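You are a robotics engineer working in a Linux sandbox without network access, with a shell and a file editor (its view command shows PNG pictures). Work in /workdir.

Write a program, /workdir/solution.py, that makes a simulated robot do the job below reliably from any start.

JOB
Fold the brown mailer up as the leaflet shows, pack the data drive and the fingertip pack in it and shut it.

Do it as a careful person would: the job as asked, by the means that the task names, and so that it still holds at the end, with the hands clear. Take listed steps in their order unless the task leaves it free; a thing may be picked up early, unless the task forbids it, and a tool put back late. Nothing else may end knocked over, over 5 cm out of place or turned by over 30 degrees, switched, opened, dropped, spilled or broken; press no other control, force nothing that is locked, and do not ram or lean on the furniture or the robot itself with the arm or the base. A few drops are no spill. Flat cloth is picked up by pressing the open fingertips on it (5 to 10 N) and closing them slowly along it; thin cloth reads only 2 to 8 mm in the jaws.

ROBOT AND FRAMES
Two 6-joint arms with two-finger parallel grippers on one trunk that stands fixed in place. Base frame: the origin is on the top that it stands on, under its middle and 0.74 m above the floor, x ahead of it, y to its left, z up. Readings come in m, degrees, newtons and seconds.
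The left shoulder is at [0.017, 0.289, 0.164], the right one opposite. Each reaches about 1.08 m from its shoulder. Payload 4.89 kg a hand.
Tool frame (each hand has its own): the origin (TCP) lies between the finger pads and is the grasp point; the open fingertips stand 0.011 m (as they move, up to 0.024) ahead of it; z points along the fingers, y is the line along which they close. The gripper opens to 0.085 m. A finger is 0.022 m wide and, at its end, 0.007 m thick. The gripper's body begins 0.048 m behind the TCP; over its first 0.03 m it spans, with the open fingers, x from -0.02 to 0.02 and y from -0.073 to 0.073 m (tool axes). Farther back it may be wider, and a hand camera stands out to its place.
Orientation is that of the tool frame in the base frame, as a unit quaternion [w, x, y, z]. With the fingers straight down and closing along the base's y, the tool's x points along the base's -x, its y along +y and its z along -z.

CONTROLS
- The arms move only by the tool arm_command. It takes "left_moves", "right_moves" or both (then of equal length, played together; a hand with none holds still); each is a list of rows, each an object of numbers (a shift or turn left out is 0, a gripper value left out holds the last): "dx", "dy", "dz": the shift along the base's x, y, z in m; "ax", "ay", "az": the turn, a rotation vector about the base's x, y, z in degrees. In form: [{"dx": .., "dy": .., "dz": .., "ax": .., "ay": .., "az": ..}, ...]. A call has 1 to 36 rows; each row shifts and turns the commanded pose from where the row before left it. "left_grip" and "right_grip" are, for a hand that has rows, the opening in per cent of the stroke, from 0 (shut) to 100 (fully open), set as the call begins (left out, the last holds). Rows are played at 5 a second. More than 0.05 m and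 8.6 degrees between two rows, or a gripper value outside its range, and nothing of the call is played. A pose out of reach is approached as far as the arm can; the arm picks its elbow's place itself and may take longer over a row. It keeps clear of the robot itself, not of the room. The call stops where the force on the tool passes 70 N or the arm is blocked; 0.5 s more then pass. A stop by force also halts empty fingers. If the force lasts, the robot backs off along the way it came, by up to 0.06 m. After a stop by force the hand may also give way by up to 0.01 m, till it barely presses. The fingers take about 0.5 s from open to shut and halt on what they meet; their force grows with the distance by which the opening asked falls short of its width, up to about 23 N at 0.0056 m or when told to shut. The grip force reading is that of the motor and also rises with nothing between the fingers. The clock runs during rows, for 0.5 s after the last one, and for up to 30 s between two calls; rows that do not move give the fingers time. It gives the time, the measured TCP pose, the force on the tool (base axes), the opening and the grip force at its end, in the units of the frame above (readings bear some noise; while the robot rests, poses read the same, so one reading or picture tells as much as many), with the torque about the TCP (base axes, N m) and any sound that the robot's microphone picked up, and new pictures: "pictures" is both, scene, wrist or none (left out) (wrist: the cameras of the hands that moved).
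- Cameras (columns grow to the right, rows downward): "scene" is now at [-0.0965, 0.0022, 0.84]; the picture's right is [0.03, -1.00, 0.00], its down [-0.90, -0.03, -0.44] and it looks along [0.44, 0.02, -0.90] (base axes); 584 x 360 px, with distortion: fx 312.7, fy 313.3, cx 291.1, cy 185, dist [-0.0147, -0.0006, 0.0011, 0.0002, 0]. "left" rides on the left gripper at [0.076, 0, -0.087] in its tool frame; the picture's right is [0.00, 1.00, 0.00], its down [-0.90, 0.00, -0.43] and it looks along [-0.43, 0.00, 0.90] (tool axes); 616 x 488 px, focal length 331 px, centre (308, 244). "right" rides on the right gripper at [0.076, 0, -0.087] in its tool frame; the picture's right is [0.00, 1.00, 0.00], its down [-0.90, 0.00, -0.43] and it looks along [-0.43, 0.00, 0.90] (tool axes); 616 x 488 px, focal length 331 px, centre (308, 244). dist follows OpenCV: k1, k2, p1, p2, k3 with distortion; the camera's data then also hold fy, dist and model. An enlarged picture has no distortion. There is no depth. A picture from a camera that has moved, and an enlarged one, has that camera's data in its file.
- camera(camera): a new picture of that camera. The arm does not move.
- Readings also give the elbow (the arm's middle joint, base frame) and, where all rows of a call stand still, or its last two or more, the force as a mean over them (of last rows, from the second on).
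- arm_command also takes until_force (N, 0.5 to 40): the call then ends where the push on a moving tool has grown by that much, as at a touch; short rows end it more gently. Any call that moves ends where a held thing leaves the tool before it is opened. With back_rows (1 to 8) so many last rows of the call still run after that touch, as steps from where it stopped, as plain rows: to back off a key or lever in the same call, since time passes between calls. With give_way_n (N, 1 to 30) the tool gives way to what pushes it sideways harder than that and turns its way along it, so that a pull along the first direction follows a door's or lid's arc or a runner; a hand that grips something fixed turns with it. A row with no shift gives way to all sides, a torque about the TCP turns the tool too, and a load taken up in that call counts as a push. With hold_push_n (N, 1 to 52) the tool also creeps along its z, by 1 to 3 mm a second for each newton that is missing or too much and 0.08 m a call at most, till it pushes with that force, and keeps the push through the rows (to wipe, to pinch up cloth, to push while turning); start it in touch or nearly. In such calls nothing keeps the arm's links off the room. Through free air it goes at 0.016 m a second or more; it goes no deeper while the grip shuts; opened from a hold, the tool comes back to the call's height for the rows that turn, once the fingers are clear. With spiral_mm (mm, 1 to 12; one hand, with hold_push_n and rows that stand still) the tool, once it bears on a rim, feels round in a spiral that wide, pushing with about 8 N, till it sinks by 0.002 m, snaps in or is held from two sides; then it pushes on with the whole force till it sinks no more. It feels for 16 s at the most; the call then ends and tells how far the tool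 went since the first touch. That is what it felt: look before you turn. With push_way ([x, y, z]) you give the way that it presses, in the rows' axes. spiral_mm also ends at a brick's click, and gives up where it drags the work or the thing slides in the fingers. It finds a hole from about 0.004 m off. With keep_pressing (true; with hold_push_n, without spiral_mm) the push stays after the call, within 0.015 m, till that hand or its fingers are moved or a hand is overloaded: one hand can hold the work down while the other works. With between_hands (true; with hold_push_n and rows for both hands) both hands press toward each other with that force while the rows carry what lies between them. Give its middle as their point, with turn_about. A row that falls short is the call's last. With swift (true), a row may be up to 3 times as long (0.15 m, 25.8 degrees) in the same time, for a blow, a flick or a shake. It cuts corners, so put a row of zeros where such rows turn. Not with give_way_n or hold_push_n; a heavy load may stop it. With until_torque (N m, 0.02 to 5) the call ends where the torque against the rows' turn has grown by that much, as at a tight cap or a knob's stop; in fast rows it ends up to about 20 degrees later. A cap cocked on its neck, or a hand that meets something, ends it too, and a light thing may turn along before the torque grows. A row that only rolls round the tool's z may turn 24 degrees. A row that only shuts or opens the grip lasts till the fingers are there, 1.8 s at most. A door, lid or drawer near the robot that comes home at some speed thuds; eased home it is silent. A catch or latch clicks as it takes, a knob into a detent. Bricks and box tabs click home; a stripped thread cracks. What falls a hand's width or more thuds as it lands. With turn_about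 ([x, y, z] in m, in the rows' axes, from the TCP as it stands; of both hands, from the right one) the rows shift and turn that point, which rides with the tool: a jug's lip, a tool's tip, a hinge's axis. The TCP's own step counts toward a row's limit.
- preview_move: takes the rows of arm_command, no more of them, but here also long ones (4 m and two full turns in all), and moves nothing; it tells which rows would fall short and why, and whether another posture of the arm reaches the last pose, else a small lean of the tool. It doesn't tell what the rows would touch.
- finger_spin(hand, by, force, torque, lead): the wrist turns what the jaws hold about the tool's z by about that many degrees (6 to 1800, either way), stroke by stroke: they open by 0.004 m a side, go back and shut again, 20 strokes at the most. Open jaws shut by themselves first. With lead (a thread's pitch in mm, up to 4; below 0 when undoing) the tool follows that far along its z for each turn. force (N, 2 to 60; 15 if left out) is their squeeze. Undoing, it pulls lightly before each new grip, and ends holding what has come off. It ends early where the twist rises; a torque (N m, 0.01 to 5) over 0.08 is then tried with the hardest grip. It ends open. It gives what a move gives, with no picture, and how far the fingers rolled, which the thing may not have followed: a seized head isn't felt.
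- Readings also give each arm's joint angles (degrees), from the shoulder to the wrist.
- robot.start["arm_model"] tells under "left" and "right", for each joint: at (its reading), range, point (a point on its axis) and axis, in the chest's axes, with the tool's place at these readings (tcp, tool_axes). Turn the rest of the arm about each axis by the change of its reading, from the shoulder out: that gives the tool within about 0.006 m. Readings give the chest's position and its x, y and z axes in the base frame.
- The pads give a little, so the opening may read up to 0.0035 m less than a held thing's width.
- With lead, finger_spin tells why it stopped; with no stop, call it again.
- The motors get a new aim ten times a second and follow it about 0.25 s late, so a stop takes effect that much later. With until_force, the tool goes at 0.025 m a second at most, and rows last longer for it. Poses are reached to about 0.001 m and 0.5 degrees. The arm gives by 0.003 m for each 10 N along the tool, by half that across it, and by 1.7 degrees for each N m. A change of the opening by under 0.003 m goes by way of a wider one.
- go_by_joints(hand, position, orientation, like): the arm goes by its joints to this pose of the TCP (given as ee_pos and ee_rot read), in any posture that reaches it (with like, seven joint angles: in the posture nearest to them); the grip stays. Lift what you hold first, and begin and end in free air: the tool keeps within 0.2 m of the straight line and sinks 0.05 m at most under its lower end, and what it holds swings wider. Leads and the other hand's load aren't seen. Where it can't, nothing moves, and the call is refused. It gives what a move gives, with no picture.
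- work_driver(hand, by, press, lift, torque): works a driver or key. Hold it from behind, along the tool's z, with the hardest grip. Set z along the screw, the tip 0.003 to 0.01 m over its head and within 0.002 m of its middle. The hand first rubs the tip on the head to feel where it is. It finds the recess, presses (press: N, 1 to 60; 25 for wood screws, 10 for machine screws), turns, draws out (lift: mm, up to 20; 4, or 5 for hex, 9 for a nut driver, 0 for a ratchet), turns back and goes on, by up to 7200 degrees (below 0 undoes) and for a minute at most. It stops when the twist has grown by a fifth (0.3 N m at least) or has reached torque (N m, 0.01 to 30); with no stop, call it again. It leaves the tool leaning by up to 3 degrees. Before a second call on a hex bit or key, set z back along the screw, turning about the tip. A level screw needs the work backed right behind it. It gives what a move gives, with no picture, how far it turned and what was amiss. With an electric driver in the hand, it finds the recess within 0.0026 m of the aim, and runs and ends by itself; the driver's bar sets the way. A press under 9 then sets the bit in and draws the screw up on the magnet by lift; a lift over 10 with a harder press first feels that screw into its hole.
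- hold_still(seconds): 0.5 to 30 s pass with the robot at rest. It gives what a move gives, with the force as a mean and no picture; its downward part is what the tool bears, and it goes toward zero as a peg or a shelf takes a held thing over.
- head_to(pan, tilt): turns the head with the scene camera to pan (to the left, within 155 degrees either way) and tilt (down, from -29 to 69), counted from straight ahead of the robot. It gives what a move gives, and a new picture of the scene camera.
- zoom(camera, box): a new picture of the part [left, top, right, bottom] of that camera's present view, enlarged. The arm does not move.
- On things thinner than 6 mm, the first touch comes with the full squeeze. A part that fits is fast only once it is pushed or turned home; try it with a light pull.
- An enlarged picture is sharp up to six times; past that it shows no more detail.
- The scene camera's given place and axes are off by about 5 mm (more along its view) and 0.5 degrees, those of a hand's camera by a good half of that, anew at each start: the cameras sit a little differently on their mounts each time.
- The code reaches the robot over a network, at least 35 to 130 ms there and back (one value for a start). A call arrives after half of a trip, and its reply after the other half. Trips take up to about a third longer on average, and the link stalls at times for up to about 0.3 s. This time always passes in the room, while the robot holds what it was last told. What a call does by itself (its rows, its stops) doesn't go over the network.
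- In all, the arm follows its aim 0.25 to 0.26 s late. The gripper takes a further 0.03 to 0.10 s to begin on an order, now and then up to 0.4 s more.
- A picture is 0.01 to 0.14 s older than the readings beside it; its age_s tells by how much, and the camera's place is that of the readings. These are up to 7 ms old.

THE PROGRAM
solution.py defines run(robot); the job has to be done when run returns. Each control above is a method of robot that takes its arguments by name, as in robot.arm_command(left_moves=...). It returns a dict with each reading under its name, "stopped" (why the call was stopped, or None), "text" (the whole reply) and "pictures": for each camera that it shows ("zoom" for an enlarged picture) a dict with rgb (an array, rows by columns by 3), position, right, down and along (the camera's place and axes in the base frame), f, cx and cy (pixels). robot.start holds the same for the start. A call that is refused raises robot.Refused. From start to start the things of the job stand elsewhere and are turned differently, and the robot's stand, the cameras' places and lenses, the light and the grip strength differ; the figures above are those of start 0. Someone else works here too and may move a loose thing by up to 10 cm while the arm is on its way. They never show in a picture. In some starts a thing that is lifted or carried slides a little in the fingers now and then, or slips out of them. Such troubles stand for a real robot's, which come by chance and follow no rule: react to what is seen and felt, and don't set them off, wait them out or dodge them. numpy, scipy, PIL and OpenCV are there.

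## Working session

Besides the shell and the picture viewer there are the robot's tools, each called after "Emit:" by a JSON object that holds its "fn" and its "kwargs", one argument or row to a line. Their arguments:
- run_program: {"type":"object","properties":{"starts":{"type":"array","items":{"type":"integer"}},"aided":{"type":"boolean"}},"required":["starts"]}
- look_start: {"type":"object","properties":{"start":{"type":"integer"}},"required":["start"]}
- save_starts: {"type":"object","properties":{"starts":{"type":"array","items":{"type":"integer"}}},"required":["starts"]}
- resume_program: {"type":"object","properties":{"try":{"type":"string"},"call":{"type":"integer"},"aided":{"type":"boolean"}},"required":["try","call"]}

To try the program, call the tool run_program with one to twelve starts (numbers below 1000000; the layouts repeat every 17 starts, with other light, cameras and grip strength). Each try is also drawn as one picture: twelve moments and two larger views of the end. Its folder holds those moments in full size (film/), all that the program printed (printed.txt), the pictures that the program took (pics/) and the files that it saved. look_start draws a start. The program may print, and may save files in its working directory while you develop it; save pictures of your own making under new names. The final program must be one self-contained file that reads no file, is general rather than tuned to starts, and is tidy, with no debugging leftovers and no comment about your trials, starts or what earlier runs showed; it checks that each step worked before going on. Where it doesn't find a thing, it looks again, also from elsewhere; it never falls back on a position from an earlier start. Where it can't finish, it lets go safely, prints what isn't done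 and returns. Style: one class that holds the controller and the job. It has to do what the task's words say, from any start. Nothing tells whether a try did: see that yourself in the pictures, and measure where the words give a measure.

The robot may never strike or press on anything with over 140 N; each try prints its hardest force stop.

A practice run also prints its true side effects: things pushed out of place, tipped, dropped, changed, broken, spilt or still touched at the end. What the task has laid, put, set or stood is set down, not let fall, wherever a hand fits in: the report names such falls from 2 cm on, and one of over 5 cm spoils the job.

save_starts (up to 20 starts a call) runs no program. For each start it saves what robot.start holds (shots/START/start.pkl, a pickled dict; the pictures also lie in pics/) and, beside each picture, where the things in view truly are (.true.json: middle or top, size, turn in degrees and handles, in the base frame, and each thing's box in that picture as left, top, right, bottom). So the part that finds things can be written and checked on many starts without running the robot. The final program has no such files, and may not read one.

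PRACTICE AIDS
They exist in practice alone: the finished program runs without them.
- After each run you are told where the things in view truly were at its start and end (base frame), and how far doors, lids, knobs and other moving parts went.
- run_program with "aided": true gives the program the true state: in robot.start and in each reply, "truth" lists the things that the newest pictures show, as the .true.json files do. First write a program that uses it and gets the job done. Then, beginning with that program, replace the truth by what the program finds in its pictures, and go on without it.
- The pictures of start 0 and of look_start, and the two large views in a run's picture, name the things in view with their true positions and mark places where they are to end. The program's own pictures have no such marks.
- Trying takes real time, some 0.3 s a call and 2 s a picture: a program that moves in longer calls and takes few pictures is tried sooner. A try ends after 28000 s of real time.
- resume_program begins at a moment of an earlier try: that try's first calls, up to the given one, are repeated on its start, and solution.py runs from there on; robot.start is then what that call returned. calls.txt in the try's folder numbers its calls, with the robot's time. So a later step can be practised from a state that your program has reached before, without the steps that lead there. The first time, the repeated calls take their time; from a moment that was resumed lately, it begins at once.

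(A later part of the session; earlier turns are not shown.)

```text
truly, at the end (base frame, m): brown mailer middle [0.263, -0.002, 0.002], turned 90.0 degrees; brown mailer left wall top middle [0.263, -0.107, 0.064], turned to 91.2 degrees (shut 90.0, open 0.0); brown mailer right wall top middle [0.262, 0.103, 0.064], turned to 93.2 degrees (shut 90.0, open 0.0); brown mailer left outer wall middle [0.263, -0.111, 0.033], turned to 89.6 degrees (shut 90.0, open 0.0); brown mailer right outer wall middle [0.262, 0.106, 0.033], turned to 89.6 degrees (shut 90.0, open 0.0); brown mailer left lid wing middle [0.264, -0.098, 0.04], turned to 91.9 degrees (shut 90.0, open 0.0); brown mailer left inner wall middle [0.263, -0.104, 0.033], turned to 88.1 degrees (shut 90.0, open 0.0); brown mailer right lid wing middle [0.263, 0.093, 0.04], turned to 93.9 degrees (shut 90.0, open 0.0); brown mailer right inner wall middle [0.262, 0.099, 0.033], turned to 86.2 degrees (shut 90.0, open 0.0); brown mailer front wall middle [0.33, -0.002, 0.033], turned to 88.5 degrees (shut 90.0, open 0.0); brown mailer tuck flap middle [0.327, -0.002, 0.034], turned to 89.7 degrees (shut 90.0, open 0.0); brown mailer lid middle [0.263, -0.002, 0.063], turned to 89.9 degrees (shut 90.0, open 0.0)
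truly, parts that move: brown mailer right front ear turns from 90 (shut) to 0 (open) degrees: -0 at the start, -1.6 to 152.8 on the way, 89.6 at the end; brown mailer front wall turns from 90 (shut) to 0 (open) degrees: 0 at the start, -0.1 to 134.8 on the way, 88.5 at the end; brown mailer left front ear turns from 90 (shut) to 0 (open) degrees: -0 at the start, -0.6 to 152.1 on the way, 89.6 at the end; brown mailer right inner wall turns from 90 (shut) to 0 (open) degrees: 0 at the start, 0 to 109.1 on the way, 86.2 at the end; brown mailer right wall top turns from 90 (shut) to 0 (open) degrees: 0 at the start, -0.1 to 99 on the way, 93.2 at the end; brown mailer right outer wall turns from 90 (shut) to 0 (open) degrees: 0 at the start, -2.9 to 90.4 on the way, 89.6 at the end; brown mailer left outer wall turns from 90 (shut) to 0 (open) degrees: 0 at the start, -0.5 to 90.4 on the way, 89.6 at the end; brown mailer left wall top turns from 90 (shut) to 0 (open) degrees: 0 at the start, 0 to 99 on the way, 91.2 at the end
The mailer is folded, packed and shut.

start 1041: the program ran to its end; ended at 786 s after 358 calls; force stops 0; side effects: none; picture: runs/059_start1041/film.png
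truly, at the start (base frame, m): brown mailer middle [0.297, 0.178, 0.002], turned 60.0 degrees; data drive middle [0.06, -0.16, 0.008], turned 110.0 degrees; brown mailer inside top [0.293, 0.18, 0.003], turned 60.0 degrees; brown mailer front wall middle [0.381, 0.129, 0.002], turned to 0.0 degrees (shut 90.0, open 0.0); brown mailer left front ear middle [0.313, 0.012, 0.002], turned to -0.0 degrees (shut 90.0, open 0.0); brown mailer left outer wall middle [0.227, 0.056, 0.002], turned to 0.0 degrees (shut 90.0, open 0.0); brown mailer left wall top middle [0.209, 0.026, 0.002], turned to 0.0 degrees (shut 90.0, open 0.0); brown mailer right front ear middle [0.448, 0.246, 0.002], turned to -0.0 degrees (shut 90.0, open 0.0); brown mailer left inner wall middle [0.192, -0.004, 0.002], turned to 0.0 degrees (shut 90.0, open 0.0); brown mailer right outer wall middle [0.367, 0.299, 0.002], turned to 0.0 degrees (shut 90.0, open 0.0); brown mailer back wall middle [0.212, 0.227, 0.002], turned to -0.0 degrees (shut 90.0, open 0.0); brown mailer left back ear middle [0.146, 0.109, 0.002], turned to 0.0 degrees (shut 90.0, open 0.0); brown mailer right wall top middle [0.384, 0.329, 0.002], turned to 0.0 degrees (shut 90.0, open 0.0); brown mailer right inner wall middle [0.401, 0.359, 0.002], turned to 0.0 degrees (shut 90.0, open 0.0); brown mailer right back ear middle [0.28, 0.343, 0.002], turned to 0.0 degrees (shut 90.0, open 0.0); brown mailer lid middle [0.128, 0.275, 0.002], turned to -0.0 degrees (shut 90.0, open 0.0)
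truly, at the end (base frame, m): brown mailer middle [0.366, -0.002, 0.002], turned 88.0 degrees; brown mailer left wall top middle [0.363, -0.107, 0.064], turned to 93.4 degrees (shut 90.0, open 0.0); brown mailer right wall top middle [0.37, 0.103, 0.064], turned to 94.1 degrees (shut 90.0, open 0.0); brown mailer left outer wall middle [0.363, -0.111, 0.033], turned to 89.6 degrees (shut 90.0, open 0.0); brown mailer right outer wall middle [0.37, 0.106, 0.033], turned to 89.6 degrees (shut 90.0, open 0.0); brown mailer left lid wing middle [0.364, -0.099, 0.039], turned to 90.8 degrees (shut 90.0, open 0.0); brown mailer right lid wing middle [0.37, 0.094, 0.039], turned to 91.5 degrees (shut 90.0, open 0.0); brown mailer left inner wall middle [0.363, -0.104, 0.033], turned to 85.9 degrees (shut 90.0, open 0.0); brown mailer right inner wall middle [0.369, 0.099, 0.033], turned to 85.2 degrees (shut 90.0, open 0.0); brown mailer lid middle [0.366, -0.002, 0.063], turned to 90.3 degrees (shut 90.0, open 0.0); brown mailer tuck flap middle [0.43, -0.004, 0.033], turned to 89.3 degrees (shut 90.0, open 0.0); brown mailer front wall middle [0.433, -0.004, 0.033], turned to 88.6 degrees (shut 90.0, open 0.0); brown mailer back wall middle [0.3, 0.0, 0.033], turned to 91.2 degrees (shut 90.0, open 0.0)
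truly, parts that move: brown mailer front wall turns from 90 (shut) to 0 (open) degrees: 0 at the start, -0.8 to 133.9 on the way, 88.6 at the end; brown mailer left front ear turns from 90 (shut) to 0 (open) degrees: -0 at the start, -0 to 150.9 on the way, 89.6 at the end; brown mailer left outer wall turns from 90 (shut) to 0 (open) degrees: 0 at the start, -1 to 90.4 on the way, 89.6 at the end; brown mailer left wall top turns from 90 (shut) to 0 (open) degrees: 0 at the start, 0 to 99.2 on the way, 93.4 at the end; brown mailer right front ear turns from 90 (shut) to 0 (open) degrees: -0 at the start, -2.9 to 152.1 on the way, 89.6 at the end; brown mailer left inner wall turns from 90 (shut) to 0 (open) degrees: 0 at the start, -0.1 to 109.4 on the way, 85.9 at the end; brown mailer right outer wall turns from 90 (shut) to 0 (open) degrees: 0 at the start, -2.3 to 90.4 on the way, 89.6 at the end; brown mailer back wall turns from 90 (shut) to 0 (open) degrees: -0 at the start, -0 to 151.8 on the way, 91.2 at the end
While folding the front and back walls: the data drive is not where it was
The mailer is folded, packed and shut.

start 1042: the program ran to its end; ended at 728 s after 342 calls; force stops 0; side effects: none; picture: runs/059_start1042/film.png
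truly, at the start (base frame, m): brown mailer middle [0.227, 0.051, 0.002], turned 108.0 degrees; data drive middle [0.226, -0.377, 0.008], turned 58.0 degrees; brown mailer inside top [0.223, 0.05, 0.003], turned 108.0 degrees; fingertip pack middle [0.207, 0.379, 0.01], turned 145.0 degrees; brown mailer left front ear middle [0.361, -0.048, 0.002], turned to -0.0 degrees (shut 90.0, open 0.0); brown mailer left inner wall middle [0.291, -0.148, 0.002], turned to 0.0 degrees (shut 90.0, open 0.0); brown mailer left wall top middle [0.281, -0.115, 0.002], turned to 0.0 degrees (shut 90.0, open 0.0); brown mailer left outer wall middle [0.27, -0.082, 0.002], turned to 0.0 degrees (shut 90.0, open 0.0); brown mailer front wall middle [0.32, 0.081, 0.002], turned to 0.0 degrees (shut 90.0, open 0.0)
truly, at the end (base frame, m): brown mailer middle [0.321, 0.003, 0.002], turned 88.0 degrees; brown mailer right wall top middle [0.325, 0.108, 0.064], turned to 92.3 degrees (shut 90.0, open 0.0); brown mailer left wall top middle [0.317, -0.102, 0.065], turned to 86.1 degrees (shut 90.0, open 0.0); brown mailer right outer wall middle [0.325, 0.111, 0.033], turned to 89.6 degrees (shut 90.0, open 0.0); brown mailer right lid wing middle [0.326, 0.099, 0.04], turned to 92.1 degrees (shut 90.0, open 0.0); brown mailer right inner wall middle [0.325, 0.104, 0.033], turned to 87.0 degrees (shut 90.0, open 0.0); brown mailer left outer wall middle [0.317, -0.106, 0.033], turned to 89.6 degrees (shut 90.0, open 0.0); brown mailer left lid wing middle [0.318, -0.094, 0.04], turned to 91.1 degrees (shut 90.0, open 0.0); brown mailer left inner wall middle [0.317, -0.099, 0.034], turned to 93.2 degrees (shut 90.0, open 0.0); brown mailer lid middle [0.321, 0.003, 0.063], turned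 to 89.8 degrees (shut 90.0, open 0.0); brown mailer tuck flap middle [0.385, 0.0, 0.034], turned to 89.8 degrees (shut 90.0, open 0.0); brown mailer front wall middle [0.388, 0.0, 0.033], turned to 88.6 degrees (shut 90.0, open 0.0); brown mailer back wall middle [0.255, 0.005, 0.033], turned to 91.2 degrees (shut 90.0, open 0.0)
truly, parts that move: brown mailer left front ear turns from 90 (shut) to 0 (open) degrees: -0 at the start, -4.7 to 152.1 on the way, 89.6 at the end; brown mailer left inner wall turns from 90 (shut) to 0 (open) degrees: 0 at the start, 0 to 108.4 on the way, 93.2 at the end; brown mailer left wall top turns from 90 (shut) to 0 (open) degrees: 0 at the start, 0 to 99.3 on the way, 86.1 at the end; brown mailer left outer wall turns from 90 (shut) to 0 (open) degrees: 0 at the start, -2.2 to 90.4 on the way, 89.6 at the end; brown mailer front wall turns from 90 (shut) to 0 (open) degrees: 0 at the start, 0 to 134.1 on the way, 88.6 at the end; brown mailer right front ear turns from 90 (shut) to 0 (open) degrees: -0 at the start, -0 to 150.3 on the way, 89.6 at the end; brown mailer right outer wall turns from 90 (shut) to 0 (open) degrees: 0 at the start, -1 to 90.4 on the way, 89.6 at the end; brown mailer left back ear turns from 90 (shut) to 0 (open) degrees: 0 at the start, -32.4 to 143.5 on the way, 89.6 at the end
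While packing the data drive: stopped in row 6 (right hand): the held thing left the tool; the commanded pose is now the measured one
The mailer is folded, packed and shut.

start 1043: the program ran to its end; ended at 733 s after 318 calls; force stops 0; side effects: none; picture: runs/059_start1043/film.png
truly, at the start (base frame, m): brown mailer middle [0.261, -0.047, 0.002], turned 70.0 degrees; brown mailer inside top [0.258, -0.045, 0.003], turned 70.0 degrees; fingertip pack middle [0.162, 0.283, 0.01], turned -114.0 degrees; brown mailer right front ear middle [0.399, 0.046, 0.002], turned to -0.0 degrees (shut 90.0, open 0.0); brown mailer front wall middle [0.353, -0.081, 0.002], turned to 0.0 degrees (shut 90.0, open 0.0); brown mailer right inner wall middle [0.334, 0.15, 0.002], turned to 0.0 degrees (shut 90.0, open 0.0); brown mailer right wall top middle [0.322, 0.117, 0.002], turned to 0.0 degrees (shut 90.0, open 0.0); brown mailer right outer wall middle [0.31, 0.085, 0.002], turned to 0.0 degrees (shut 90.0, open 0.0)
truly, at the end (base frame, m): brown mailer middle [0.32, -0.001, 0.002], turned 90.0 degrees; brown mailer left wall top middle [0.321, -0.106, 0.065], turned to 89.0 degrees (shut 90.0, open 0.0); brown mailer right wall top middle [0.32, 0.104, 0.064], turned to 93.2 degrees (shut 90.0, open 0.0); brown mailer left outer wall middle [0.321, -0.109, 0.033], turned to 89.6 degrees (shut 90.0, open 0.0); brown mailer right outer wall middle [0.32, 0.108, 0.033], turned to 89.6 degrees (shut 90.0, open 0.0); brown mailer left lid wing middle [0.321, -0.097, 0.039], turned to 92.5 degrees (shut 90.0, open 0.0); brown mailer right lid wing middle [0.321, 0.095, 0.039], turned to 92.0 degrees (shut 90.0, open 0.0); brown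 mailer left inner wall middle [0.321, -0.102, 0.034], turned to 90.3 degrees (shut 90.0, open 0.0); brown mailer right inner wall middle [0.32, 0.101, 0.033], turned to 86.1 degrees (shut 90.0, open 0.0); brown mailer lid middle [0.32, -0.001, 0.063], turned to 90.2 degrees (shut 90.0, open 0.0); brown mailer front wall middle [0.388, -0.001, 0.033], turned to 88.2 degrees (shut 90.0, open 0.0); brown mailer tuck flap middle [0.384, -0.001, 0.033], turned to 89.4 degrees (shut 90.0, open 0.0); brown mailer back wall middle [0.255, -0.001, 0.033], turned to 91.2 degrees (shut 90.0, open 0.0)
truly, parts that move: brown mailer right front ear turns from 90 (shut) to 0 (open) degrees: -0 at the start, -3.7 to 151.4 on the way, 89.6 at the end; brown mailer front wall turns from 90 (shut) to 0 (open) degrees: 0 at the start, -0.6 to 133.6 on the way, 88.2 at the end; brown mailer right inner wall turns from 90 (shut) to 0 (open) degrees: 0 at the start, 0 to 105.6 on the way, 86.1 at the end; brown mailer right wall top turns from 90 (shut) to 0 (open) degrees: 0 at the start, 0 to 99.4 on the way, 93.2 at the end; brown mailer right outer wall turns from 90 (shut) to 0 (open) degrees: 0 at the start, -3.9 to 90.4 on the way, 89.6 at the end; brown mailer left front ear turns from 90 (shut) to 0 (open) degrees: -0 at the start, -0 to 150.4 on the way, 89.6 at the end; brown mailer right back ear turns from 90 (shut) to 0 (open) degrees: 0 at the start, -45.1 to 147 on the way, 89.6 at the end; brown mailer left outer wall turns from 90 (shut) to 0 (open) degrees: 0 at the start, 0 to 90.4 on the way, 89.6 at the end
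The mailer is folded, packed and shut.

start 1044: the program ran to its end; ended at 884 s after 379 calls; force stops 0; side effects: none; picture: runs/059_start1044/film.png
truly, at the start (base frame, m): brown mailer middle [0.25, 0.056, 0.002], turned 102.0 degrees; data drive middle [0.082, -0.269, 0.008], turned -84.0 degrees; brown mailer inside top [0.246, 0.055, 0.003], turned 102.0 degrees; fingertip pack middle [0.288, 0.357, 0.01], turned -80.0 degrees
truly, at the end (base frame, m): brown mailer middle [0.306, 0.005, 0.002], turned 90.0 degrees; brown mailer right wall top middle [0.306, 0.11, 0.064], turned to 93.4 degrees (shut 90.0, open 0.0); brown mailer left wall top middle [0.305, -0.1, 0.064], turned to 93.7 degrees (shut 90.0, open 0.0); brown mailer right outer wall middle [0.306, 0.114, 0.033], turned to 89.6 degrees (shut 90.0, open 0.0); brown mailer right lid wing middle [0.307, 0.101, 0.04], turned to 93.0 degrees (shut 90.0, open 0.0); brown mailer right inner wall middle [0.306, 0.107, 0.033], turned to 85.9 degrees (shut 90.0, open 0.0); brown mailer left outer wall middle [0.305, -0.103, 0.033], turned to 89.6 degrees (shut 90.0, open 0.0); brown mailer left lid wing middle [0.306, -0.09, 0.04], turned to 93.3 degrees (shut 90.0, open 0.0); brown mailer left inner wall middle [0.305, -0.096, 0.033], turned to 85.7 degrees (shut 90.0, open 0.0); brown mailer lid middle [0.305, 0.005, 0.063], turned to 90.0 degrees (shut 90.0, open 0.0); brown mailer front wall middle [0.373, 0.005, 0.033], turned to 88.5 degrees (shut 90.0, open 0.0); brown mailer tuck flap middle [0.37, 0.005, 0.034], turned to 89.6 degrees (shut 90.0, open 0.0); brown mailer back wall middle [0.24, 0.005, 0.033], turned to 91.2 degrees (shut 90.0, open 0.0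)
truly, parts that move: brown mailer left inner wall turns from 90 (shut) to 0 (open) degrees: 0 at the start, 0 to 109.2 on the way, 85.7 at the end; brown mailer front wall turns from 90 (shut) to 0 (open) degrees: 0 at the start, 0 to 134.7 on the way, 88.5 at the end; brown mailer right front ear turns from 90 (shut) to 0 (open) degrees: -0 at the start, -0.7 to 151.8 on the way, 89.6 at the end; brown mailer left front ear turns from 90 (shut) to 0 (open) degrees: -0 at the start, -3.5 to 151.6 on the way, 89.6 at the end; brown mailer left wall top turns from 90 (shut) to 0 (open) degrees: 0 at the start, -0.1 to 98.8 on the way, 93.7 at the end; brown mailer left outer wall turns from 90 (shut) to 0 (open) degrees: 0 at the start, -4.5 to 90.4 on the way, 89.6 at the end; brown mailer right outer wall turns from 90 (shut) to 0 (open) degrees: 0 at the start, -0.1 to 90.4 on the way, 89.6 at the end; brown mailer right wall top turns from 90 (shut) to 0 (open) degrees: 0 at the start, 0 to 98.8 on the way, 93.4 at the end
The mailer is folded, packed and shut.

start 1045: the program ran to its end; ended at 791 s after 371 calls; force stops 0; side effects: none; picture: runs/059_start1045/film.png
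truly, at the start (base frame, m): brown mailer middle [0.213, -0.011, 0.002], turned 72.0 degrees; data drive middle [0.203, -0.366, 0.008], turned -79.0 degrees; brown mailer inside top [0.209, -0.01, 0.003], turned 72.0 degrees; fingertip pack middle [0.166, 0.289, 0.01], turned 148.0 degrees; brown mailer right front ear middle [0.346, 0.088, 0.002], turned to -0.0 degrees (shut 90.0, open 0.0); brown mailer right inner wall middle [0.276, 0.188, 0.002], turned to 0.0 degrees (shut 90.0, open 0.0); brown mailer right wall top middle [0.266, 0.155, 0.002], turned to 0.0 degrees (shut 90.0, open 0.0); brown mailer right outer wall middle [0.255, 0.122, 0.002], turned to 0.0 degrees (shut 90.0, open 0.0); brown mailer front wall middle [0.306, -0.041, 0.002], turned to 0.0 degrees (shut 90.0, open 0.0)
truly, at the end (base frame, m): brown mailer middle [0.315, -0.003, 0.002], turned 90.0 degrees; brown mailer left wall top middle [0.316, -0.108, 0.064], turned to 92.9 degrees (shut 90.0, open 0.0); brown mailer right wall top middle [0.314, 0.102, 0.065], turned to 88.7 degrees (shut 90.0, open 0.0); brown mailer left outer wall middle [0.316, -0.112, 0.033], turned to 89.6 degrees (shut 90.0, open 0.0); brown mailer left lid wing middle [0.317, -0.099, 0.04], turned to 92.8 degrees (shut 90.0, open 0.0); brown mailer left inner wall middle [0.316, -0.105, 0.033], turned to 86.5 degrees (shut 90.0, open 0.0); brown mailer right outer wall middle [0.314, 0.105, 0.033], turned to 89.6 degrees (shut 90.0, open 0.0); brown mailer right lid wing middle [0.315, 0.092, 0.04], turned to 93.7 degrees (shut 90.0, open 0.0); brown mailer right inner wall middle [0.314, 0.098, 0.034], turned to 90.6 degrees (shut 90.0, open 0.0); brown mailer lid middle [0.315, -0.003, 0.063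], turned to 90.0 degrees (shut 90.0, open 0.0); brown mailer tuck flap middle [0.379, -0.003, 0.034], turned to 89.6 degrees (shut 90.0, open 0.0); brown mailer front wall middle [0.383, -0.003, 0.033], turned to 88.3 degrees (shut 90.0, open 0.0); brown mailer back wall middle [0.249, -0.004, 0.033], turned to 91.2 degrees (shut 90.0, open 0.0)
truly, parts that move: brown mailer right front ear turns from 90 (shut) to 0 (open) degrees: -0 at the start, -0 to 150.6 on the way, 89.6 at the end; brown mailer right inner wall turns from 90 (shut) to 0 (open) degrees: 0 at the start, 0 to 106.5 on the way, 90.6 at the end; brown mailer right wall top turns from 90 (shut) to 0 (open) degrees: 0 at the start, 0 to 99.1 on the way, 88.7 at the end; brown mailer right outer wall turns from 90 (shut) to 0 (open) degrees: 0 at the start, 0 to 90.4 on the way, 89.6 at the end; brown mailer front wall turns from 90 (shut) to 0 (open) degrees: 0 at the start, -0.8 to 133.9 on the way, 88.3 at the end; brown mailer left front ear turns from 90 (shut) to 0 (open) degrees: -0 at the start, -2.3 to 149.9 on the way, 89.6 at the end; brown mailer left outer wall turns from 90 (shut) to 0 (open) degrees: 0 at the start, -2.2 to 90.4 on the way, 89.6 at the end; brown mailer right back ear turns from 90 (shut) to 0 (open) degrees: 0 at the start, -31.8 to 148.9 on the way, 89.6 at the end
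While packing the data drive: stopped in row 20 (right hand): the held thing left the tool; the commanded pose is now the measured one
The mailer is folded, packed and shut.
```

```bash
cd /workdir; sed -n 420,860p solution.py
```

```text
    level = -sample(colour_maps(view, 'dark')[1], pixels, np.nan)
    drop = np.nan_to_num(level[:, :-4] - level[:, 4:])
    return xs[np.clip(drop, 0, None).sum(0).argmax()] + 2


# ---------------------------------------------------------------- arm and gripper

def tip_reach(gap):
    """How far the fingertips stand ahead of the TCP."""
    return float(np.interp(gap, [0, 20, 40, 60, 75, 85], [23.8, 23.8, 22.3, 18.9, 14.6, 11]))


def tip_corners(turn, gap=0):
    return turn.apply([(a * 11, b * (gap / 2 + 7), tip_reach(gap)) for a in (1, -1) for b in (1, -1)])


def with_tip_at(point, turn, gap=0):
    return np.asarray(point, float) - turn.apply(tip_reach(gap) * UP), turn


def touching(point, normal, turn, gap=0):
    """The pose whose fingertips, centred over point, just touch the plane there with this outer normal."""
    corners, normal = tip_corners(turn, gap), np.asarray(normal, float)
    middle = corners.mean(0)
    return np.asarray(point, float) - middle - normal * ((corners - middle) @ normal).min(), turn


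def pointing(along, x):
    """The tool's rotation from the way that its fingers point and, roughly, its x axis."""
    along, x = np.asarray(along, float) / np.linalg.norm(along), np.asarray(x, float)
    x = x - along * (x @ along)
    x /= np.linalg.norm(x)
    return Rot.from_matrix(np.c_[x, np.cross(along, x), along])


def leaning(hand, forward=0, outward=0, yaw=90):
    """Fingers down, wrist leant forward and outward; the camera is behind at yaw 0 and outside at 90."""
    return ry(forward) * rx(-hand * outward) * rz(-hand * yaw) * DOWN


def shifted(pose, *shift):
    return pose[0] + vec(*shift), pose[1]


def column(pose, heights):
    return [shifted(pose, 0, 0, height) for height in heights]


def withdrawn(pose, distance):
    return pose[0] - pose[1].apply(distance * UP), pose[1]


def hinged(pose, point, turn):
    return point + turn.apply(pose[0] - point), turn * pose[1]


def line(start, end, step=40, count=None):
    twist = (end[1] * start[1].inv()).as_rotvec()
    count = count or int(max(np.linalg.norm(end[0] - start[0]) / step, np.degrees(np.linalg.norm(twist)) / 7.5)) + 1
    return [(start[0] + (end[0] - start[0]) * f, Rot.from_rotvec(twist * f) * start[1])
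            for f in np.arange(1, count + 1) / count]


def wrist_frame(hand, pose):
    """Shoulder, wrist, and the arm's plane (ahead, aside, down the wrist's link) for a pose in the base frame."""
    along = pose[1].apply(UP)
    shoulder, wrist = vec(60, 420 * hand, 164), pose[0] - 242 * along
    x, y, _ = wrist - shoulder
    pan = np.arctan2(y, x) + hand * np.arcsin(134 / max(np.hypot(x, y), 134))
    ahead, aside = vec(np.cos(pan), np.sin(pan), 0), hand * vec(np.sin(pan), -np.cos(pan), 0)
    pitch = np.arctan2(-along @ ahead, -along[2])
    return shoulder, wrist, ahead, aside, ahead * np.cos(pitch) - UP * np.sin(pitch)


def wrist_roll(hand, pose):
    """The last joint's angle, about the tool's z."""
    link, (x, _, along) = wrist_frame(hand, pose)[-1], pose[1].as_matrix().T
    return np.degrees(np.arctan2(np.cross(x, link) @ along, -link @ x))


def swing(hand, start, end, count=None):
    """A straight path in the base frame that turns the tool the way that keeps its last joint in range."""
    a, b = start[1].apply(UP), end[1].apply(UP)
    tilt = np.cross(a, b)
    tilt *= np.arctan2(np.linalg.norm(tilt), a @ b) / (np.linalg.norm(tilt) + 1e-9)
    first, last = wrist_roll(hand, start), wrist_roll(hand, end)
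    turning = np.degrees(np.linalg.norm(tilt)) + abs(last - first)
    count = count or int(max(np.linalg.norm(end[0] - start[0]) / 40, turning / 7)) + 1
    path = []
    for f in np.arange(1, count + 1) / count:
        position, turn = start[0] + (end[0] - start[0]) * f, Rot.from_rotvec(tilt * f) * start[1]
        path.append((position, turn * rz(first + (last - first) * f - wrist_roll(hand, (position, turn)))))
    return path


def arm_model(hand, pose, gap):
    """Whether the arm can take a pose in the base frame, and the spheres (x, y, z, radius) that then cover
    the upper arm, the lower arm, the gripper and its fingers."""
    shoulder, wrist, ahead, aside, link = wrist_frame(hand, pose)
    along = pose[1].apply(UP)
    cuff = wrist - 100 * link - 134 * aside
    out = cuff - shoulder
    bend = np.arccos(np.clip((out @ out - 425 ** 2 - 392 ** 2) / (2 * 425 * 392), -1, 1))
    lift = np.arctan2(out @ ahead, out[2]) - np.arctan2(392 * np.sin(bend), 425 + 392 * np.cos(bend))
    nod = np.degrees(lift + bend - np.arctan2(-link[2], link @ ahead))
    reached = (np.hypot(*(wrist - shoulder)[:2]) > 150 and 15 < np.degrees(bend) < 156 and -60 < nod < 265
               and abs(along @ aside) < 0.97 and abs(wrist_roll(hand, pose)) < 170)
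    upper = ahead * np.sin(lift) + UP * np.cos(lift)
    elbow = shoulder + 425 * upper

    def on_tool(*point):
        return pose[0] + turn @ point

    tip, half, turn = tip_reach(gap), gap / 2, pose[1].as_matrix()
    upper_arm = rods((shoulder - 140 * UP, shoulder + 20 * UP, 66, 4),
                     (shoulder + 38 * aside, shoulder + 158 * aside, 60, 4),
                     (shoulder + 138 * aside, elbow + 138 * aside, 52, 10),
                     (elbow + 27 * aside, elbow + 147 * aside, 55, 3))
    lower_arm = rods((elbow, cuff, 40, 11), (cuff - 13 * aside, cuff + 127 * aside, 40, 5),
                     (wrist - 110 * link, wrist + 10 * link, 40, 4))
    gripper = rods((wrist - 20 * along, on_tool(0, 0, -105), 40, 6), (on_tool(0, -50, -75), on_tool(0, 50, -75), 20, 5),
                   (on_tool(80, 0, -98), on_tool(45, 0, -112), 21, 2),
                   (on_tool(-42, 0, -92), on_tool(-42, 0, -110), 20, 2))
    fingers = rods(*[(on_tool(0, s * (half + 3), tip - 10), on_tool(0, s * (half + 22), tip - 55), 11, 6)
                     for s in (1, -1)])
    open_hand = rods((wrist, on_tool(0, 0, -105), 48, 5), (on_tool(0, -59, -55), on_tool(0, 59, -55), 26, 4),
                     (on_tool(0, -46, 0), on_tool(0, 46, 0), 17, 3))
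    reached &= sphere_gap(open_hand, upper_arm[:-3]) > 35
    return reached, (upper_arm, lower_arm, gripper, fingers)


def rods(*rods):
    """Rows of spheres, each row given by its two ends, the radius and their number."""
    return np.array([(*(a + (b - a) * i / (count - 1)), radius) for a, b, radius, count in rods for i in range(count)])


def sphere_gap(some, others):
    return (np.linalg.norm(some[:, None, :3] - others[:, :3], axis=-1) - some[:, 3:] - others[:, 3]).min()


MAST = rods((0 * UP, 20 * UP, 50, 2), (60 * UP, 780 * UP, 42, 19))


def clearance(hand, pose, gap, other, plates, edge, load=None):
    """The least room (mm) that an arm has beyond its margins; below 0 where the pose won't do.

    other are the spheres of the other arm, edge is the table's, load a carried thing's spheres in the tool frame.
    """
    reached, (upper, lower, body, fingers) = arm_model(hand, pose, gap)
    if not reached:
        return -100
    if load is not None:
        fingers = np.vstack([fingers, np.c_[pose[0] + pose[1].apply(load[:, :3]), load[:, 3]]])
    arm = np.vstack([upper[4:], lower, body])
    whole = np.vstack([arm, fingers])
    margins = np.repeat([16, 4, 0], [len(arm) - len(body), len(body), len(fingers)])

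    def above_table(spheres):
        return (np.hypot(np.maximum(spheres[:, 0] - edge, 0), np.maximum(spheres[:, 2], 0)) - spheres[:, 3]).min()

    room = min(sphere_gap(np.vstack([lower[11:], body]), upper[:-3]) - 18, sphere_gap(fingers, upper) - 10,
               sphere_gap(arm, MAST) - 5, sphere_gap(fingers, MAST) - 3, above_table(arm) - 8,
               3 * (above_table(fingers) + 6), sphere_gap(whole, other) - 22,
               (arm[:, 0] - arm[:, 3]).min() - (edge - ROOM_DEPTH) - 25)
    for plate in plates:
        if room > -20:
            room = min(room, (plate_distance(plate, whole[:, :3]) - whole[:, 3] - margins).min())
    return room


def path_clearance(hand, path, *surroundings):
    room = np.inf
    for pose in path[::-1]:
        room = min(room, clearance(hand, pose, *surroundings))
        if room < 0:
            break
    return room


def route(hand, start, end, *surroundings):
    """A free path in the base frame: straight, or by a point further up or out. None if there is none.

    From a start that is itself too near something, the path may not come any nearer.
    """
    least = min(clearance(hand, start, *surroundings) - 3, 0)
    direct = swing(hand, start, end)
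    middle = swing(hand, start, end, 2)[0]
    detours = [[shifted(start, x, 0, z)] for x, z in ((0, 70), (70, 30))]
    detours += [[shifted(middle, x, hand * y, z)]
                for x, y, z in ((60, 0, 40), (130, 0, 60), (60, 0, 160), (200, 60, 160))]
    detours += [[shifted(start, x, 0, z), shifted(end, x, 0, z)] for x, z in ((0, 120), (100, 100), (60, 220))]
    detours += [[(vec(x, hand * y, z), parked(hand)[1])]
                for x, y, z in itertools.product((400, 520), (0, 150, -150), (200, 330))]
    for stops in [[]] + detours:
        stops = [start, *stops, end]
        path = direct if len(stops) == 2 else [pose for a, b in zip(stops, stops[1:]) for pose in swing(hand, a, b)]
        if all(clearance(hand, pose, *surroundings) >= (least if i < 4 else 0) for i, pose in enumerate(path)):
            return path
    return None


def parked(hand):
    """Out of the way, with the hand's camera on the mailer."""
    return vec(430, 320 * hand, 260), leaning(hand, 12, 22)


def overview(hand, x, y, lean, yaw):
    return vec(x, y * hand, 285), leaning(hand, lean, 0, yaw)


def rows_between(start, end):
    turn = np.degrees((end[1] * start[1].inv()).magnitude())
    return int(max(np.linalg.norm(end[0] - start[0]) / 48, turn / 8.4)) + 1


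def alike(one, other):
    return np.linalg.norm(one[0] - other[0]) < 10 and np.degrees((one[1] * other[1].inv()).magnitude()) < 4


def as_rows(poses):
    steps = [np.r_[(b[0] - a[0]) / 1000, np.degrees((b[1] * a[1].inv()).as_rotvec())] for a, b in zip(poses, poses[1:])]
    return [dict(zip(('dx', 'dy', 'dz', 'ax', 'ay', 'az'), step.tolist())) for step in steps]


def nearest_on(poses, pose):
    """The row of a path, and the pose within it, that are nearest to a pose."""
    fine = [(row, between) for row, (a, b) in enumerate(zip(poses, poses[1:])) for between in [a] + line(a, b, 0.3)]
    return min(fine, key=lambda entry: np.linalg.norm(entry[1][0] - pose[0]))


# ---------------------------------------------------------------- hand poses on the mailer (box frame)

def with_wall(pose, end, angle):
    """A pose given on the flat end wall, when that wall stands at angle."""
    return hinged(pose, vec(end * END_CREASE, 0, CARD / 2), ry(-end * angle))


def corner_finger(hand, side, room, z, lean):
    """A shut finger in the corner between an ear and a side flap, leant over the card so as not to ride up on it."""
    end = -hand * side
    return touching((end * (75 + room), hand * (EAR_END + 11 + room), z), UP, leaning(hand, -10 * end, -lean))


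def ear_pinch(end, side, angle, away=0):
    c, s = cs(58 if end == BACK else 40)
    tool = pointing((-c * end, -s * side, 0), (s * end, -c * side, 0))
    pose = vec(end * (END_CREASE + 46), side * 154, CARD / 2), tool
    return with_wall(withdrawn(pose, away), end, angle)


def back_wall_push(side, angle, away=0):
    point, turn = with_wall((vec(-END_CREASE - 50, side * 40, -away), Rot.identity()), BACK, angle)
    c, s = cs(np.interp(angle, [68, 135], [58, 0]))
    return touching(point, turn.apply(-UP), rz(-side * 25) * pointing((s, 0, -c), (-1, 0, 0)))


def front_wall_pinch(hand, angle, away=0):
    pose = vec(END_CREASE + 46 + away, hand * 62, CARD / 2), pointing((-1, 0, 0), (0, hand, 0))
    return with_wall(pose, FRONT, angle)


def from_side(side, inward, forward=0):
    """Fingers tilted from straight down toward the box's middle; the wrist leans to the front."""
    (ci, si), (cf, sf) = cs(inward), cs(forward)
    return pointing((-sf, -side * si * cf, -ci * cf), (1, 0, 0))


def ear_push(end, side, angle, wall, away=0):
    if end == BACK:
        tool = from_side(side, np.interp(angle, [40, 130], [55, 15]), np.interp(angle, [15, 75], [0, 27]))
    else:
        tool = from_side(side, np.interp(angle, [0, 100], [25, 20]), np.interp(angle, [90, 150], [0, -2]))
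    c, s = cs(angle)
    normal = vec(0, side * s, -c)
    flat = vec(end * (END_CREASE + 32), side * (EAR_CREASE + 42 * c), CARD / 2 + 42 * s) + normal * (CARD / 2 + away)
    point, turn = with_wall((flat, Rot.identity()), end, wall)
    return touching(point, turn.apply(normal), tool)


def side_wall_push(side, angle, away=0):
    c, s = cs(angle)
    normal = vec(0, side * s, -c)
    point = vec(30, side * (SIDE_CREASE + 40 * c), CARD / 2 + 40 * s) + normal * (CARD / 2 + away)
    return touching(point, normal, from_side(side, np.interp(angle, [0, 60], [100, 90])))


def side_roll(side, bend, gap):
    """Open fingertips astride the upright outer wall and the inner wall, which is bent over by bend."""
    def way(angle):
        return vec(*cs(angle))
    crease = vec(SIDE_CREASE, CARD / 2 + WALL)
    outer = crease + CARD / 2 * way(0)
    inner = crease + WALL_TOP * way(90 + bend / 2) + CARD / 2 * way(bend)
    depth = min((gap - np.linalg.norm(inner - outer)) / (2 * cs(bend / 2)[0]), 52) if bend < 170 else 48
    v, z = (outer - depth * way(90) + inner + depth * way(90 + bend)) / 2
    tool = from_side(side, 90 - bend / 2, np.interp(bend, [40, 130], [0, 20]))
    return with_tip_at((np.interp(bend, [40, 130], [15, 0]), side * v, z), tool, gap)


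def side_squeeze(side, gap, tilt=0):
    """Fingertips low down astride the rolled wall, the outer finger against its outside."""
    return with_tip_at((0, side * (SIDE_CREASE + CARD / 2 - gap / 2), 14), from_side(side, tilt, 20), gap)


def tuck_pinch(hand, depth=66, lid=0, tuck=0):
    """A pinch from above on the tuck flap of the upright lid, carried along by the two creases."""
    pose = with_tip_at((-END_CREASE, hand * 55, CARD / 2 + WALL + LID + TUCK - depth), pointing(-UP, (0, hand, 0)))
    pose = hinged(pose, vec(-END_CREASE, 0, CARD / 2 + WALL + LID), ry(tuck))
    return hinged(pose, vec(-END_CREASE, 0, CARD / 2 + WALL), ry(lid))


def wing_push(side, angle, away=0):
    c, s = cs(angle)
    normal = vec(-c, side * s, 0)
    point = vec(-END_CREASE + 42 * s, side * (WING_CREASE + 42 * c), 145) + normal * (CARD / 2 + away)
    tool = leaning(side, np.interp(angle, [15, 115], [0, 34]), np.interp(angle, [30, 130], [0, 15]))
    return touching(point, normal, tool)


def tipped(angle):
    """The upward direction tipped toward the front wall."""
    c, s = cs(angle)
    return vec(s, 0, c)


def tuck_push(hand, lid, tuck, away=0):
    """The front finger on the outside of the tuck flap, where it both bends the flap and brings the lid down."""
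    tool = pointing(-tipped(np.interp(lid, [6, 33, 55], [0, 26, 32])), (0, hand, 0))
    normal = tipped(lid + tuck - 90)
    point = vec(-67, 0, CARD / 2 + WALL) + LID * tipped(lid) + 32 * tipped(lid + tuck) + normal * (CARD / 2 + away)
    front = np.sign(tool.apply((0, 1, 0))[0])
    tip = tool.apply([(0, front * (LID_GAP / 2 + thick), tip_reach(LID_GAP)) for thick in (0, 7)])
    return point - tip.mean(0) - normal * ((tip - tip.mean(0)) @ normal).min(), tool


def lid_press(hand, lid):
    """The rear finger of the same hand on top of the lid, while the front one swings clear of the flap."""
    tool = pointing(-tipped(np.interp(lid, [73, 81, 91], [32, 4, -6])), (0, hand, 0))
    rear = -np.sign(tool.apply((0, 1, 0))[0])
    radius = np.interp(lid, [73, 81], [92, 100])
    point = vec(-66, 0, CARD / 2 + WALL) + radius * tipped(lid) + CARD / 2 * tipped(lid - 90)
    return point - tool.apply((0, rear * LID_GAP / 2, tip_reach(LID_GAP))), tool


def item_grasp(place, z, lean, spin, offset, skew=0):
    """Jaws across a thing at place (x, y, yaw), wrist leant along its length, lowest fingertip corner at z."""
    point = vec(*place[:2], z) + rz(place[2]).apply((offset, 0, 0))
    return touching(point, UP, rz(place[2] + skew) * ry(lean) * rz(spin) * DOWN, 50)


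def to_base(place, pose):
    turn = rz(place[2])
    return vec(*place[:2], 0) + turn.apply(pose[0]), turn * pose[1]


def to_box(place, pose):
    turn = rz(-place[2])
    return turn.apply(pose[0] - vec(*place[:2], 0)), turn * pose[1]


# ---------------------------------------------------------------- the controller and the job

class MailerJob:
    """A step that goes wrong raises an exception; the hands are then cleared and the step begins anew."""

    def __init__(self, robot):
        self.robot = robot
        self.reply = robot.start
        self.aim = {hand: self.measured(hand) for hand in HAND}
        self.gap = {hand: self.opening(hand) for hand in HAND}
        self.white = {}
        self.camera_error = {camera: np.zeros(6) for camera in ('scene', 'left', 'right')}
        self.scene = None
        self.edge = None
        self.place = vec(280, 0, 0)
        self.fold = {('outer', LEFT): 0, ('outer', RIGHT): 0}
        self.first_side = LEFT
        self.items = {}
        self.packed = {}
        self.tried_grasps = []
        self.clicks = 0

    # ------------------------------------------------------------ moving

    def call(self, control, **arguments):
        self.reply = getattr(self.robot, control)(**arguments)
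        self.clicks += self.reply['text'].count('click')

    def measured(self, hand):
        w, x, y, z = self.reply[HAND[hand] + '_ee_rot']
        return np.array(self.reply[HAND[hand] + '_ee_pos']) * 1000, Rot.from_quat([x, y, z, w])

    def opening(self, hand):
        return self.reply[HAND[hand] + '_finger_gap'] * 1000

    def force(self, hand):
        return np.array(self.reply[HAND[hand] + '_force'])

    def wait(self, seconds):
        self.call('hold_still', seconds=seconds)

    def play(self, paths, gap=None, rest=0, carrying=False, **options):
        """Take hands along paths in the base frame, in step. Tells whether until_force ended the move."""
        length = max(len(path) for path in paths.values()) + rest
        steps = [dict(self.aim)]
        for i in range(length):
            goals = {hand: path[min(i, len(path) - 1)] for hand, path in paths.items()}
            count = max(rows_between(steps[-1][hand], goal) for hand, goal in goals.items())
            parts = [line(steps[-1][hand], goal, count=count) for hand, goal in goals.items()]
            steps += [dict(zip(goals, poses)) for poses in zip(*parts)]
        steps = steps[1:]
        grips = {}
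        if gap is not None:
            self.gap.update(dict.fromkeys(paths, gap))
            grips = {HAND[hand] + '_grip': min(gap / 0.85, 100) for hand in paths}
        while steps:
            batch, steps = steps[:36], steps[36:]
            routes = {hand: [self.aim[hand]] + [step[hand] for step in batch] for hand in paths}
            moves = {HAND[hand] + '_moves': as_rows(route) for hand, route in routes.items()}
            self.call('arm_command', **moves, **grips, **options)
            self.aim.update(batch[-1])
            grips = {}
            stop = self.reply['stopped']
            lag = max(np.linalg.norm(self.measured(hand)[0] - self.aim[hand][0]) for hand in paths)
            if not stop and lag < 25 and 'out of reach' not in self.reply['text']:
                continue
            for hand, route in routes.items():
                row, self.aim[hand] = nearest_on(route, self.measured(hand))
                if "lies on the row's line" not in self.reply['text']:
                    self.aim[hand] = self.measured(hand)
            if stop and 'as was asked' in stop:
                return True
            if not stop or 'left the tool' not in stop or carrying:
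                raise RuntimeError(stop or 'a pose is out of reach')
            return self.play({hand: [step[hand] for step in batch[row:] + steps] for hand in paths}, **options)
        return False

    def follow(self, hand, poses, **options):
        """Along poses in the box frame."""
        return self.play({hand: [to_base(self.place, pose) for pose in poses]}, **options)
```

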